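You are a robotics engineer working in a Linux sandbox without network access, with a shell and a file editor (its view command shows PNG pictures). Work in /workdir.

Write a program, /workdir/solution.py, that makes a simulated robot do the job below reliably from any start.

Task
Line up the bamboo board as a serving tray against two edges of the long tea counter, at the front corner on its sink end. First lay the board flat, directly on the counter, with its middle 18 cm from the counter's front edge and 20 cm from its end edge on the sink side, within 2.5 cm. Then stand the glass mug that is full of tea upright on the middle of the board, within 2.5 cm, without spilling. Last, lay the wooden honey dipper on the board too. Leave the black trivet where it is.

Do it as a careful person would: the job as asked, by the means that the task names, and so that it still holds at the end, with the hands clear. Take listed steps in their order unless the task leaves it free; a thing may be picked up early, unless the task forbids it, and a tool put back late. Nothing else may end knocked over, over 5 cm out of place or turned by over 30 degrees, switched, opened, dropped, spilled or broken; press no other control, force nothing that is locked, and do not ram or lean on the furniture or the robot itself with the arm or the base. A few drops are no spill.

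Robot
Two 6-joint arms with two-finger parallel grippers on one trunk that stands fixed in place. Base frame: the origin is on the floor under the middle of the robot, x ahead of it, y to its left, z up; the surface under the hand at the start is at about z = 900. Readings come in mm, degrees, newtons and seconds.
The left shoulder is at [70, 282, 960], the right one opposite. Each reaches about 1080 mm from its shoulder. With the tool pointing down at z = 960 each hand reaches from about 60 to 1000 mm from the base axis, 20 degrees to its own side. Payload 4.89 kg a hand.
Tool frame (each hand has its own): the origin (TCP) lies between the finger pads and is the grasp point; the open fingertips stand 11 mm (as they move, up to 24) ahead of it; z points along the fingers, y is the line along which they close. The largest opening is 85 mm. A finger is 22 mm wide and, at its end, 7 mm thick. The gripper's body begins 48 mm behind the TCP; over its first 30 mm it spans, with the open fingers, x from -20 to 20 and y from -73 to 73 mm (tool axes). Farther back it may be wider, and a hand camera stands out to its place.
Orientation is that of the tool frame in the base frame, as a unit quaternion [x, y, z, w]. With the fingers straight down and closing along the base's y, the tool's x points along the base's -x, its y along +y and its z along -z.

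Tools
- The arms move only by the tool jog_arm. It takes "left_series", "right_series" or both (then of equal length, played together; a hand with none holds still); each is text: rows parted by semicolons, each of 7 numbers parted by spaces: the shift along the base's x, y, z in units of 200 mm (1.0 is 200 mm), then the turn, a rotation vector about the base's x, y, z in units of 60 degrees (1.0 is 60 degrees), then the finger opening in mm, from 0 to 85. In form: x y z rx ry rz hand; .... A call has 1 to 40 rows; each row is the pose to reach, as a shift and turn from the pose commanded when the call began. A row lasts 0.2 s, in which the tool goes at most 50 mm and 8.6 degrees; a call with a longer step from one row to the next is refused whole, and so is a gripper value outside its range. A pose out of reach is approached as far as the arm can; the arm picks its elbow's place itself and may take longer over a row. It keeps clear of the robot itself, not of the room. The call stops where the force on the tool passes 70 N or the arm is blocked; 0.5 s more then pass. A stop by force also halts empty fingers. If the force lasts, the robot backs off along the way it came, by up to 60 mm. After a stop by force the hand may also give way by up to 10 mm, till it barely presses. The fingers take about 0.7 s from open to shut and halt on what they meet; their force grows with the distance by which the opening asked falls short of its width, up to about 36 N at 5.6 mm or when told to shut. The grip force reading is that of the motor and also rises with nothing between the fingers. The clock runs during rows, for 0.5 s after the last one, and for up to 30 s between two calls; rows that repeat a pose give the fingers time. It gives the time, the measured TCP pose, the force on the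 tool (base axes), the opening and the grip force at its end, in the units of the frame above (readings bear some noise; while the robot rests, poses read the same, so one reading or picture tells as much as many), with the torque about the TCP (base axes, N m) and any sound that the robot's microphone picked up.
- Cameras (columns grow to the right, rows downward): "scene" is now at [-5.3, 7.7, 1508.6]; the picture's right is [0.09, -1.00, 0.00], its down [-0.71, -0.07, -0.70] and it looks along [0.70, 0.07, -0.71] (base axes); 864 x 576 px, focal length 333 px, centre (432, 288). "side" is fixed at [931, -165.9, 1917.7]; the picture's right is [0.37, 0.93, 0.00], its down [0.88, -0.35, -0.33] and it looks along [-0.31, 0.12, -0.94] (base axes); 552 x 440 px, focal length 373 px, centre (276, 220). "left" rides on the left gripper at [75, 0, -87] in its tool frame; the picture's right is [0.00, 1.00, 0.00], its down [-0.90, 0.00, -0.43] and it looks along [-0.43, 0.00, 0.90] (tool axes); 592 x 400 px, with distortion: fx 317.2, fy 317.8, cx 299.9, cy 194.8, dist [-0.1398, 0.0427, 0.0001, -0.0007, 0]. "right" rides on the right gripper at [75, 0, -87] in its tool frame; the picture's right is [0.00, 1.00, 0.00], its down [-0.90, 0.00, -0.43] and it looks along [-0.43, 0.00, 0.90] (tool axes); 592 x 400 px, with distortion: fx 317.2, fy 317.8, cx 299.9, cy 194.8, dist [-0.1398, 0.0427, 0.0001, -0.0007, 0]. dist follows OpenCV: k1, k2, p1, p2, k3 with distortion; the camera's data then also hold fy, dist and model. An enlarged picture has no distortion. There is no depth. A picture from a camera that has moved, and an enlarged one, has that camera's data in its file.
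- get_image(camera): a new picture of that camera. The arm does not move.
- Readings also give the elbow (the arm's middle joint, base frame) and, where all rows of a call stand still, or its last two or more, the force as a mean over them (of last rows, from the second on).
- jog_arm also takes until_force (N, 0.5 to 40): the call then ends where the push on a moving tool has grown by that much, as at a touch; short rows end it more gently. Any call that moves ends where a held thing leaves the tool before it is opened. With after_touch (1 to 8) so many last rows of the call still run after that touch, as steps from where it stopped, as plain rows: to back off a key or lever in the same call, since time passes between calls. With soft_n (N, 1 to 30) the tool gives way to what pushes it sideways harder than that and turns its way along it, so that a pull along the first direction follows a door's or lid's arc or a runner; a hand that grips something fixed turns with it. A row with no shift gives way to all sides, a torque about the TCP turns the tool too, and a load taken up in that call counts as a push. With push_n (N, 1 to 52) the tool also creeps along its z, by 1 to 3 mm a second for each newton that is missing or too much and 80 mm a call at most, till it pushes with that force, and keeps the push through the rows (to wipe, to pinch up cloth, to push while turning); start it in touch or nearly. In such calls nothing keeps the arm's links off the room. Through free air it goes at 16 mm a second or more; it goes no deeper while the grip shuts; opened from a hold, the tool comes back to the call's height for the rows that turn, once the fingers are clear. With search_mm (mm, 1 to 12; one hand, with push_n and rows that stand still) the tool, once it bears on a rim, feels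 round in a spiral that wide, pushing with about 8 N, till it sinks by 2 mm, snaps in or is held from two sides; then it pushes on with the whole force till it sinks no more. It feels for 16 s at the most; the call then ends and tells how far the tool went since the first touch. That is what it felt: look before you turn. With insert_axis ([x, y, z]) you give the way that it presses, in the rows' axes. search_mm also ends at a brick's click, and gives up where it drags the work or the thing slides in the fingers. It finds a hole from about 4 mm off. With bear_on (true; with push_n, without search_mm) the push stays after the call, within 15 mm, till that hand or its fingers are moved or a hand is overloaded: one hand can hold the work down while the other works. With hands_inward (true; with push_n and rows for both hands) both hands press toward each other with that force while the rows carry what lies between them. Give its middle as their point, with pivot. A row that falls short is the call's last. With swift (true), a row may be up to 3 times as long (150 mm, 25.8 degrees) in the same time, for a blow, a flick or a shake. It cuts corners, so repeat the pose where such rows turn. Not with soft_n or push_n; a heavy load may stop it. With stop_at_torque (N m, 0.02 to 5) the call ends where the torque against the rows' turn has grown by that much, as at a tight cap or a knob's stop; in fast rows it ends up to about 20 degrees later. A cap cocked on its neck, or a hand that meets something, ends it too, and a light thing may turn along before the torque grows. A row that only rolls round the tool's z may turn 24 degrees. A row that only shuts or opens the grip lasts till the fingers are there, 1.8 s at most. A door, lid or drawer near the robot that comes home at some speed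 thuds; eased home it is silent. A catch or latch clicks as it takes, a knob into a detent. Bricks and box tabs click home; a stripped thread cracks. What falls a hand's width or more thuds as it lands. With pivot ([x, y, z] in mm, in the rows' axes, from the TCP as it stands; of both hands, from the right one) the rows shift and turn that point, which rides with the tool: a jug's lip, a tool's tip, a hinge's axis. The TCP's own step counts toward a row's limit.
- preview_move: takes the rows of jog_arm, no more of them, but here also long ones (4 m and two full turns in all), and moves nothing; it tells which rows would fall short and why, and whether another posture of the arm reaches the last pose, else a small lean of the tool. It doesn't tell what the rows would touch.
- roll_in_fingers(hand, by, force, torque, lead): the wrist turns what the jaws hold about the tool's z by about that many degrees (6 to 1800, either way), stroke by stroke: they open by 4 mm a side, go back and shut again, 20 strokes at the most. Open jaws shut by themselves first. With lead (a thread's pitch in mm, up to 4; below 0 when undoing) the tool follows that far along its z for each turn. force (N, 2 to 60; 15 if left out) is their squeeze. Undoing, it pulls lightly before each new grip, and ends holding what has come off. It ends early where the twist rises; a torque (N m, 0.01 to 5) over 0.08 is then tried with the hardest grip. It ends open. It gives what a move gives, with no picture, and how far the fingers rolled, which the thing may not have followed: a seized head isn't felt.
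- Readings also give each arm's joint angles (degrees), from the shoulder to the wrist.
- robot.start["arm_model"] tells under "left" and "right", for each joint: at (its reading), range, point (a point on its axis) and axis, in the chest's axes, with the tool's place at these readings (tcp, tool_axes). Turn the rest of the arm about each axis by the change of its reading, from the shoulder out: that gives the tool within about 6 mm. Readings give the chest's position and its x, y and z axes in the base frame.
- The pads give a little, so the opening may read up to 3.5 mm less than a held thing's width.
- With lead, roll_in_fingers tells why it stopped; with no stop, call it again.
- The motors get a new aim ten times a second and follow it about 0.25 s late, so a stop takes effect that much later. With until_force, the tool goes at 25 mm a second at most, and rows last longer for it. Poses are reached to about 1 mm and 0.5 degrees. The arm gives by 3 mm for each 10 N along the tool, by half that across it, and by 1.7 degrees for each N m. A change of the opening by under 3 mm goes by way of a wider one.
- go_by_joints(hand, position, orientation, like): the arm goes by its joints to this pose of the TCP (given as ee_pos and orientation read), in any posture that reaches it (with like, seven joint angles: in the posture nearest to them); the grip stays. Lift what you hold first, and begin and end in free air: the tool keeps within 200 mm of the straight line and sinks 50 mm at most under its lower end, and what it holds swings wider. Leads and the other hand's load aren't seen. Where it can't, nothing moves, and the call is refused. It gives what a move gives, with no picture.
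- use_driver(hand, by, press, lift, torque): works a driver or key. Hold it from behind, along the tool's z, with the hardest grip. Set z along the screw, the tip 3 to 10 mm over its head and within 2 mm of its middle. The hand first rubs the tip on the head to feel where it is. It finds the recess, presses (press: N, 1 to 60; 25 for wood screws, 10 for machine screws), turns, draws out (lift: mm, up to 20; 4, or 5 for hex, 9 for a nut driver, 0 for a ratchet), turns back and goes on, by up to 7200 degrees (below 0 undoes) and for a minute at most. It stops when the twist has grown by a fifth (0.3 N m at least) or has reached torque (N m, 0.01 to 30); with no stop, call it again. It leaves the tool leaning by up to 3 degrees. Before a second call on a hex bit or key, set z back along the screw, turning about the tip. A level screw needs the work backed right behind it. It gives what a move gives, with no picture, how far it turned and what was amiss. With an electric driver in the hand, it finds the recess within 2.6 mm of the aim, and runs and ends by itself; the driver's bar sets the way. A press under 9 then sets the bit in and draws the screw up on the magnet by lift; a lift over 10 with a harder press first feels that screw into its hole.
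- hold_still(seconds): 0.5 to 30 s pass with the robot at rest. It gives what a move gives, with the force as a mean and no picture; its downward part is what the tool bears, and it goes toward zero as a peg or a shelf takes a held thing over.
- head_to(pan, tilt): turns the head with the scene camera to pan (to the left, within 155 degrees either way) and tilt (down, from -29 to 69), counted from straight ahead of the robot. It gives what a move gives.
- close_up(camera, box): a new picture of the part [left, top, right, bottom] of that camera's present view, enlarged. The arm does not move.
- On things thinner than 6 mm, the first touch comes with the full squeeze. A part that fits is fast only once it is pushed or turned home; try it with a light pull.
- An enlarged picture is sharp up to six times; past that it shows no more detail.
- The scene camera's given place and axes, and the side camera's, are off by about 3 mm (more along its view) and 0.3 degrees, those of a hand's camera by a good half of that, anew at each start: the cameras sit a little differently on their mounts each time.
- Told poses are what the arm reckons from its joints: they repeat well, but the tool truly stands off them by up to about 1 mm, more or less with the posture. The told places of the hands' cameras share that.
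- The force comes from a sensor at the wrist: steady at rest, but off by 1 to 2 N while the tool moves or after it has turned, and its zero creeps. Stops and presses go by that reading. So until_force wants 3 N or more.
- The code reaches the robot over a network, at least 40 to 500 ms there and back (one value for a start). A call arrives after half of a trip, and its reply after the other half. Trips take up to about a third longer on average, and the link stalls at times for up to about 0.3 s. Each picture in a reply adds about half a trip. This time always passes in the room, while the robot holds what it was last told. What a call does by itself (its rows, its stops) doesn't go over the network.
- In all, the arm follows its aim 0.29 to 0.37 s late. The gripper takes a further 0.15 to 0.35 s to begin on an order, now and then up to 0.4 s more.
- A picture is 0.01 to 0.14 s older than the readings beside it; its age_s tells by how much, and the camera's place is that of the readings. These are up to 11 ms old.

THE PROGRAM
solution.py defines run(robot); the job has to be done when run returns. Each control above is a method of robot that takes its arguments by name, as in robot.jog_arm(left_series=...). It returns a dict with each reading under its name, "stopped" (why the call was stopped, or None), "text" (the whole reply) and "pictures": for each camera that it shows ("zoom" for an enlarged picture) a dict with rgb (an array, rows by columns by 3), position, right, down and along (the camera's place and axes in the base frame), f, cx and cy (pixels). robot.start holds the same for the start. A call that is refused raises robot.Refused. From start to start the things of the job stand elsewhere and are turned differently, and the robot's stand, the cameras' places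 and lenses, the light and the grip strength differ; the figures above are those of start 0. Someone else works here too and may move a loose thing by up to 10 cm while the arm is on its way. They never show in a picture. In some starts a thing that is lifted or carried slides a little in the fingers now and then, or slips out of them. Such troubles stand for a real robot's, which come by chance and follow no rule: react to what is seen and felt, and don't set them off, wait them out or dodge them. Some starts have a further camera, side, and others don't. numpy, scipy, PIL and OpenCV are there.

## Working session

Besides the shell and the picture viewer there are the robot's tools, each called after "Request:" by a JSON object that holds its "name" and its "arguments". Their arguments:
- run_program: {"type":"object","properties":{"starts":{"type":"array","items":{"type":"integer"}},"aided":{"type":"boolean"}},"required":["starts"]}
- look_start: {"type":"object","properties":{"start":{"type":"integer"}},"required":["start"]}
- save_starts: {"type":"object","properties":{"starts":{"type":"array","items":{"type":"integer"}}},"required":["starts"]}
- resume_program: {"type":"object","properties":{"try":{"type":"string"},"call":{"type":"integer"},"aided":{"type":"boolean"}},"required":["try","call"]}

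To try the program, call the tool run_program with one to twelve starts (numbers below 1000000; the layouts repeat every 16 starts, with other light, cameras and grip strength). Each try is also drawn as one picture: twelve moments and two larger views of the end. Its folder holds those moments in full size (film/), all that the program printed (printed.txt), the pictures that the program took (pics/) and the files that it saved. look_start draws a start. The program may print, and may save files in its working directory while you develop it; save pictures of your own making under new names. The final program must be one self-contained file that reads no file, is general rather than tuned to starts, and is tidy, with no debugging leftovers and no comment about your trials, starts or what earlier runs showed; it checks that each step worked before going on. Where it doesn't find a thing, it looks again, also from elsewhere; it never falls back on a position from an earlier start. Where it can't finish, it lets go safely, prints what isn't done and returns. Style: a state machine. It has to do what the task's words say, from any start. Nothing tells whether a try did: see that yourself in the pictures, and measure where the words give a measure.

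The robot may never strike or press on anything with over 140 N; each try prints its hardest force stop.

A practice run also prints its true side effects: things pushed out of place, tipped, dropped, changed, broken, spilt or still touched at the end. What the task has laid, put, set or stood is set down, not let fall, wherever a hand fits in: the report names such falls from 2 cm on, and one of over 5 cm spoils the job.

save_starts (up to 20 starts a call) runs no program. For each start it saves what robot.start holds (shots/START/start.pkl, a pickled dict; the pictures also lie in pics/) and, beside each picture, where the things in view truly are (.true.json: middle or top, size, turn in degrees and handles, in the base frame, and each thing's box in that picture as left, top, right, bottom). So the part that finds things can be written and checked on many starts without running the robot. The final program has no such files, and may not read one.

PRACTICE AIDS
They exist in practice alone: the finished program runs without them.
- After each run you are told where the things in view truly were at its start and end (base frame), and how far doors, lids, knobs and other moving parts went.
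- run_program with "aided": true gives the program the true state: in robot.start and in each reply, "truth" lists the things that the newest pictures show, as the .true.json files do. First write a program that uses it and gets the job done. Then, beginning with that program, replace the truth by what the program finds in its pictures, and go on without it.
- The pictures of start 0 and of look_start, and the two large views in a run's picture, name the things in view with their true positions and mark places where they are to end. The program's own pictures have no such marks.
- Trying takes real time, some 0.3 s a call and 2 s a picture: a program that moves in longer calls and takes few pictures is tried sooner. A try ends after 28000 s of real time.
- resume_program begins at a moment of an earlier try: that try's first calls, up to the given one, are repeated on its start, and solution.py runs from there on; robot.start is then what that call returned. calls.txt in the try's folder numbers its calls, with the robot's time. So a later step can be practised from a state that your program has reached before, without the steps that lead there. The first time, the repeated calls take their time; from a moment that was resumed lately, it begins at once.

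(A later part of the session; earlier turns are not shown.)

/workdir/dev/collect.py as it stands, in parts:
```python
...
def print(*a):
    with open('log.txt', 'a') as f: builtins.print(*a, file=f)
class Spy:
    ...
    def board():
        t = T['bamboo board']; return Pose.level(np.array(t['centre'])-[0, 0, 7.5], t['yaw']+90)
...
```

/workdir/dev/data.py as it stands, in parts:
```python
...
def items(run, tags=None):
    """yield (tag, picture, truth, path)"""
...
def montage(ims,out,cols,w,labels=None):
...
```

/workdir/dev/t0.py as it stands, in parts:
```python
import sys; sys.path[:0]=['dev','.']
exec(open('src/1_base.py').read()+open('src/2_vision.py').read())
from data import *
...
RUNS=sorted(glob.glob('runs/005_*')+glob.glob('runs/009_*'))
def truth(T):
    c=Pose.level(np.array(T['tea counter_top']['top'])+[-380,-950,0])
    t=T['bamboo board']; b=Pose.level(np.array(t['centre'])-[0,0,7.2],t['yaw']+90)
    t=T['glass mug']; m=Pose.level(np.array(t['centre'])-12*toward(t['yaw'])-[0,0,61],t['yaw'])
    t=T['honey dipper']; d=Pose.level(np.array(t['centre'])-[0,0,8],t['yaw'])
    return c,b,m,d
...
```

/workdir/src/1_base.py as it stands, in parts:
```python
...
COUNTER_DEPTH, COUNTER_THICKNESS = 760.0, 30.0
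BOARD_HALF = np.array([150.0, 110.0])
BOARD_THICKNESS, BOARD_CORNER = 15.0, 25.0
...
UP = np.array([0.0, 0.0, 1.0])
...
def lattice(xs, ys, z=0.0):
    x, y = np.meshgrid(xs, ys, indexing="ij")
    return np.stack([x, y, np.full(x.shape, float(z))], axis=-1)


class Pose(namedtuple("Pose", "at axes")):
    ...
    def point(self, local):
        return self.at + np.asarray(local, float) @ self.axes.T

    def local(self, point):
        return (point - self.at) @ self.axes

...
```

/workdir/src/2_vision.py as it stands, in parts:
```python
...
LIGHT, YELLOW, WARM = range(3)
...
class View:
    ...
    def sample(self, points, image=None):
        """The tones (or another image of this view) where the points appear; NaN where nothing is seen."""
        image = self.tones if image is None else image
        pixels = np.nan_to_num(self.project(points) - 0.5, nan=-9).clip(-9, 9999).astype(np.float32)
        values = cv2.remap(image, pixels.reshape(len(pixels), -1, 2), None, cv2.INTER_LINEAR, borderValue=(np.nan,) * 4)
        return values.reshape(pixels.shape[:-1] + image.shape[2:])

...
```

View /workdir/pics/a.png

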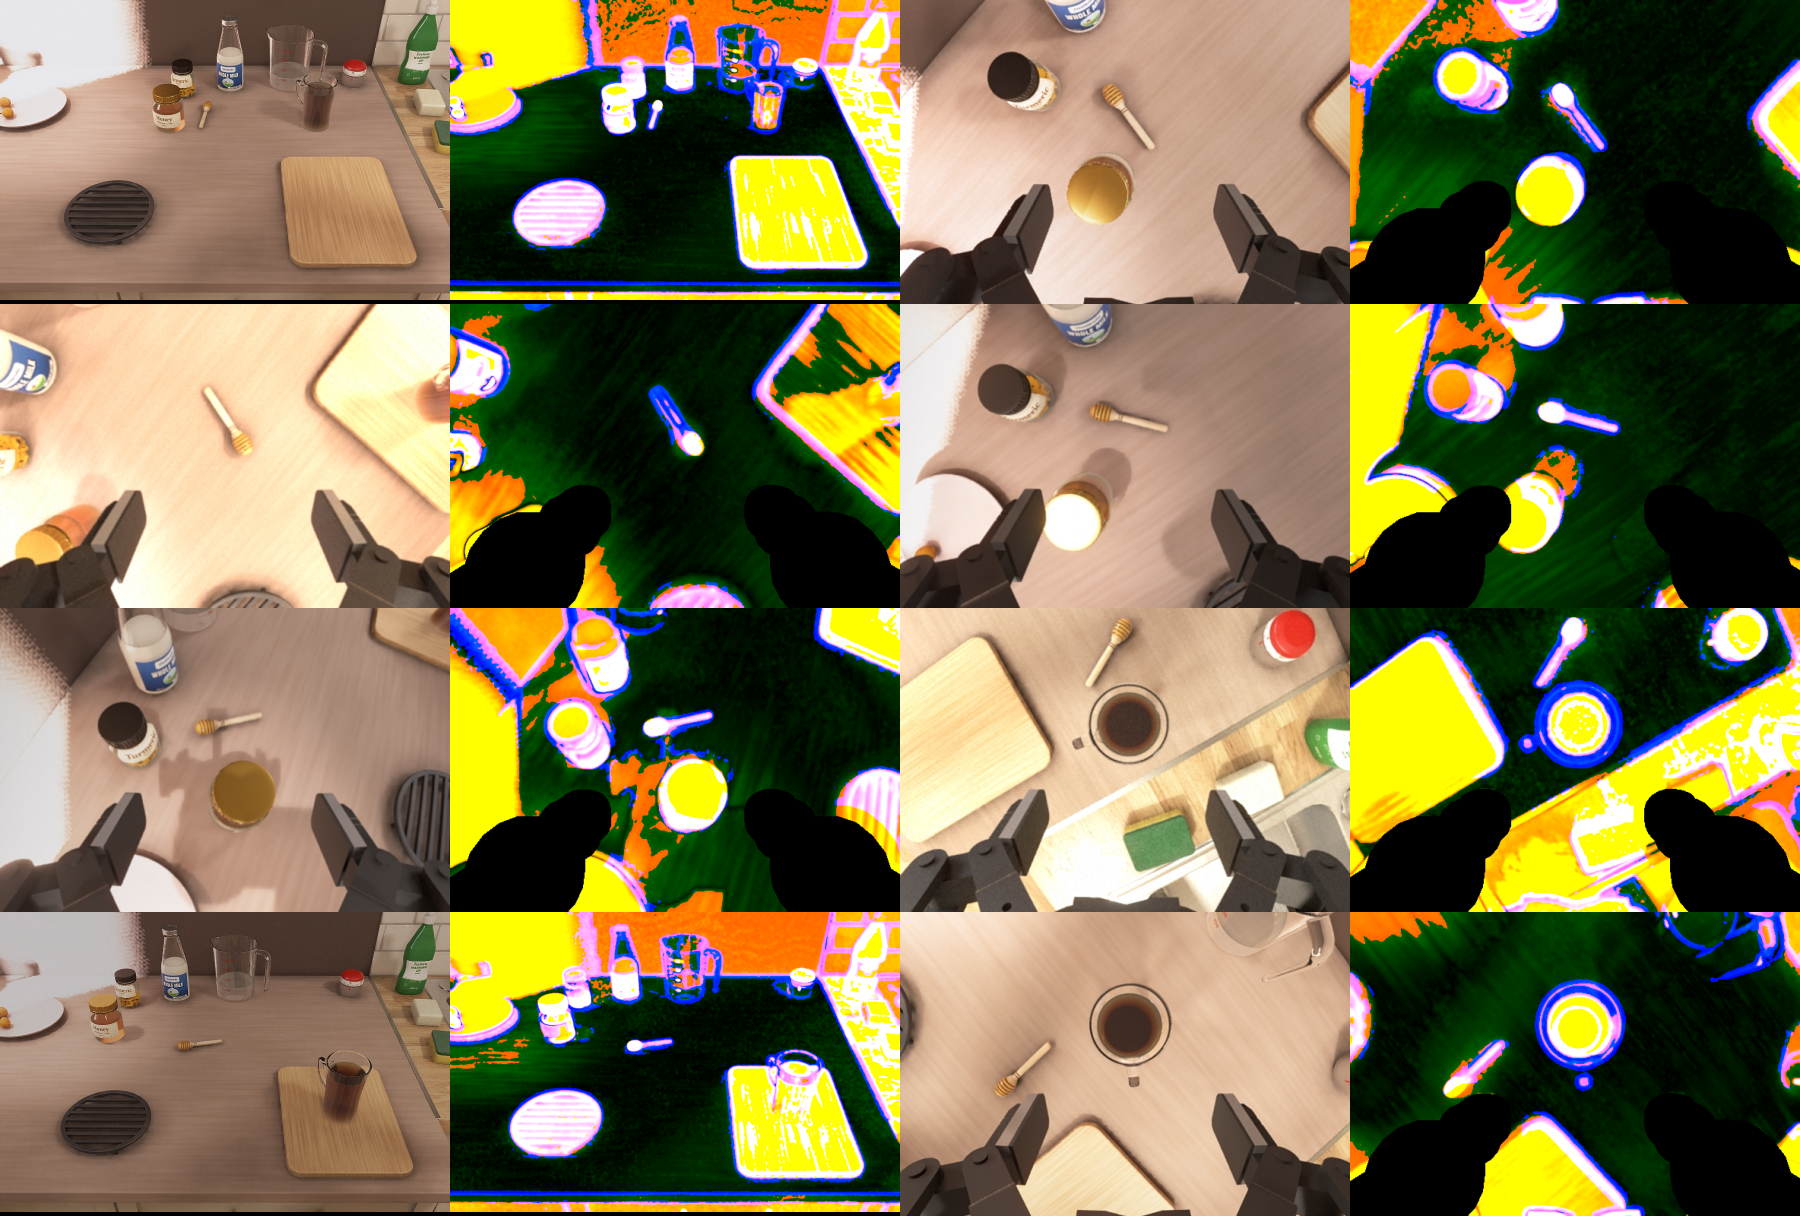

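```bash
cd /workdir && cat > src/3_plan.py <<'EOF'
# ---------------------------------------------------------------- obstacles

def clutter_mask(view, bare):
    """1 where the picture does not look like the counter, which most of the bare places show; NaN where it is hidden."""
    def oddness(tones):
        return np.sqrt((((tones - middle) @ weights) * (tones - middle)).sum(-1))

    smooth = cv2.GaussianBlur(view.tones, (0, 0), 1.5)
    samples = view.sample(bare, smooth)
    usual = samples = samples[~np.isnan(samples).any(axis=1)]
    if len(samples) < 100:
        return np.full(smooth.shape[:2], np.nan, np.float32)
    for _ in range(4):
        middle, weights = np.median(usual, axis=0), np.linalg.inv(np.cov(usual.T) + np.diag([0.1, 0.008, 0.015]) ** 2)
        usual = samples[oddness(samples) <= np.percentile(oddness(samples), 75)]
    grain = cv2.GaussianBlur(abs(view.tones - cv2.GaussianBlur(smooth, (0, 0), 2))[..., LIGHT], (0, 0), 1.5)
    mask = (oddness(smooth) > 5.5) | (grain > max(0.018, 3 * np.nanmedian(grain)))
    mask = cv2.morphologyEx(mask.astype(np.float32), cv2.MORPH_CLOSE, cv2.getStructuringElement(cv2.MORPH_ELLIPSE, (19, 19)))
    return np.where(np.isnan(grain), np.nan, mask).astype(np.float32)


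class Terrain:
    """How high things stand on the counter, carved out of their outlines in several views."""

    CELL, LAYER, TALLEST, BESIDE_SINK = 5.0, 10.0, 200.0, 45.0

    def __init__(self, corner, views, board):
        self.corner = corner
        self.origin = np.array([-50.0, -250.0])
        self.cells = lattice(np.arange(self.origin[0], COUNTER_DEPTH + 20, self.CELL), np.arange(self.origin[1], 1100, self.CELL))
        self.places = corner.point(self.cells)
        x, y = self.cells[..., 0], self.cells[..., 1]
        counter = (x > 10) & (x < COUNTER_DEPTH) & (y > 10)
        bare = self.places[counter & ~covers(board, self.places, -20)][::7]
        levels = np.arange(self.LAYER / 2, self.TALLEST, self.LAYER)
        solid = np.ones((len(levels), *x.shape), bool)
        for view in views:
            mask = clutter_mask(view, bare)
            solid &= ~np.array([view.sample(self.places + UP * level, mask) < 0.5 for level in levels])
        self.heights = self.LAYER * np.argmax(np.cumsum([np.zeros(x.shape), *(solid - 0.4)], axis=0), axis=0)
        self.heights = ndimage.grey_opening(self.heights, 2) * counter
        self.heights[y < -20] = np.where(x > COUNTER_DEPTH - 200, self.TALLEST, self.BESIDE_SINK)[y < -20]
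        self.heights[x >= COUNTER_DEPTH] = 1000.0
        self.cap(covers(board, self.places, -22), 0.0)
        self.heights[covers(board, self.places)] = board.at[2] - corner.at[2] + BOARD_THICKNESS

    def cap(self, region, height):
        self.heights[region] = np.minimum(self.heights[region], height)


def covers(board, points, margin=0.0):
    """Whether the points are over the board, by at least margin."""
    return (abs(board.local(points)[..., :2]) < BOARD_HALF - margin).all(-1)
EOF
sed -i "s#open('src/2_vision.py').read())#open('src/2_vision.py').read()+open('src/3_plan.py').read())#" dev/t0.py
cat > dev/t5.py <<'EOF'
exec(open('dev/t0.py').read())
ims=[]
for r in RUNS:
  if r[-2:] in('16','17','19','23','24','26','28','29'):
    D={tag:(view(p),T) for tag,p,T,_ in items(r,['zone1','zone2','mugtop','diptop','dipside'])}
    for tags in (['zone1','mugtop'],['zone2','diptop','dipside']):
        c,b,m,d=truth(D[tags[0]][1]); t=time.time()
        H=Terrain(c,[D[k][0] for k in tags],b).heights
        ims.append(cv2.applyColorMap((H[::-1,::-1]*1.27).clip(0,255).astype('u1'),cv2.COLORMAP_TURBO)[...,::-1])
print(time.time()-t)
montage(ims,'pics/a.png',4,400)
EOF
python3 dev/t5.py 2>&1 | tail -20
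```

```text
0.23160290718078613
```

View /workdir/pics/a.png

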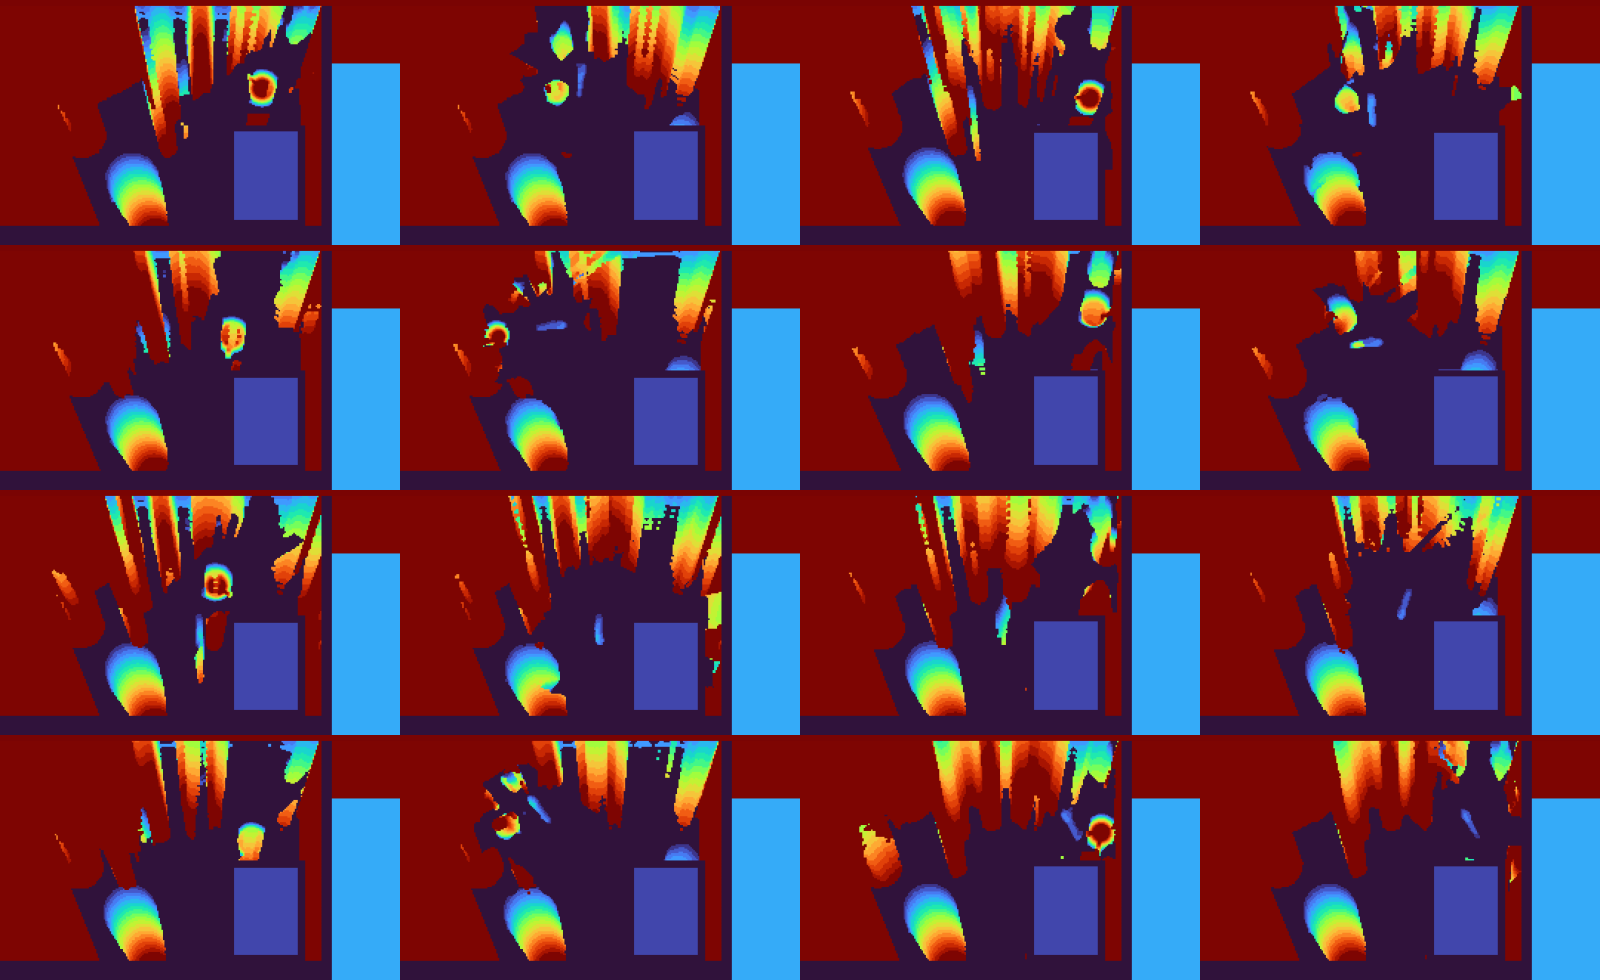

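```bash
cd /workdir && python3 - <<'EOF'
s=open('src/3_plan.py').read()
s=s.replace("""        self.heights = self.LAYER * np.argmax(np.cumsum([np.zeros(x.shape), *(solid - 0.4)], axis=0), axis=0)
""","""        solid[:-1] |= solid[1:]
        self.heights = self.LAYER * np.cumprod(solid, axis=0).sum(axis=0)
""")
open('src/3_plan.py','w').write(s)
EOF
python3 dev/t5.py 2>&1 | tail -20
```

```text
0.21047520637512207
```

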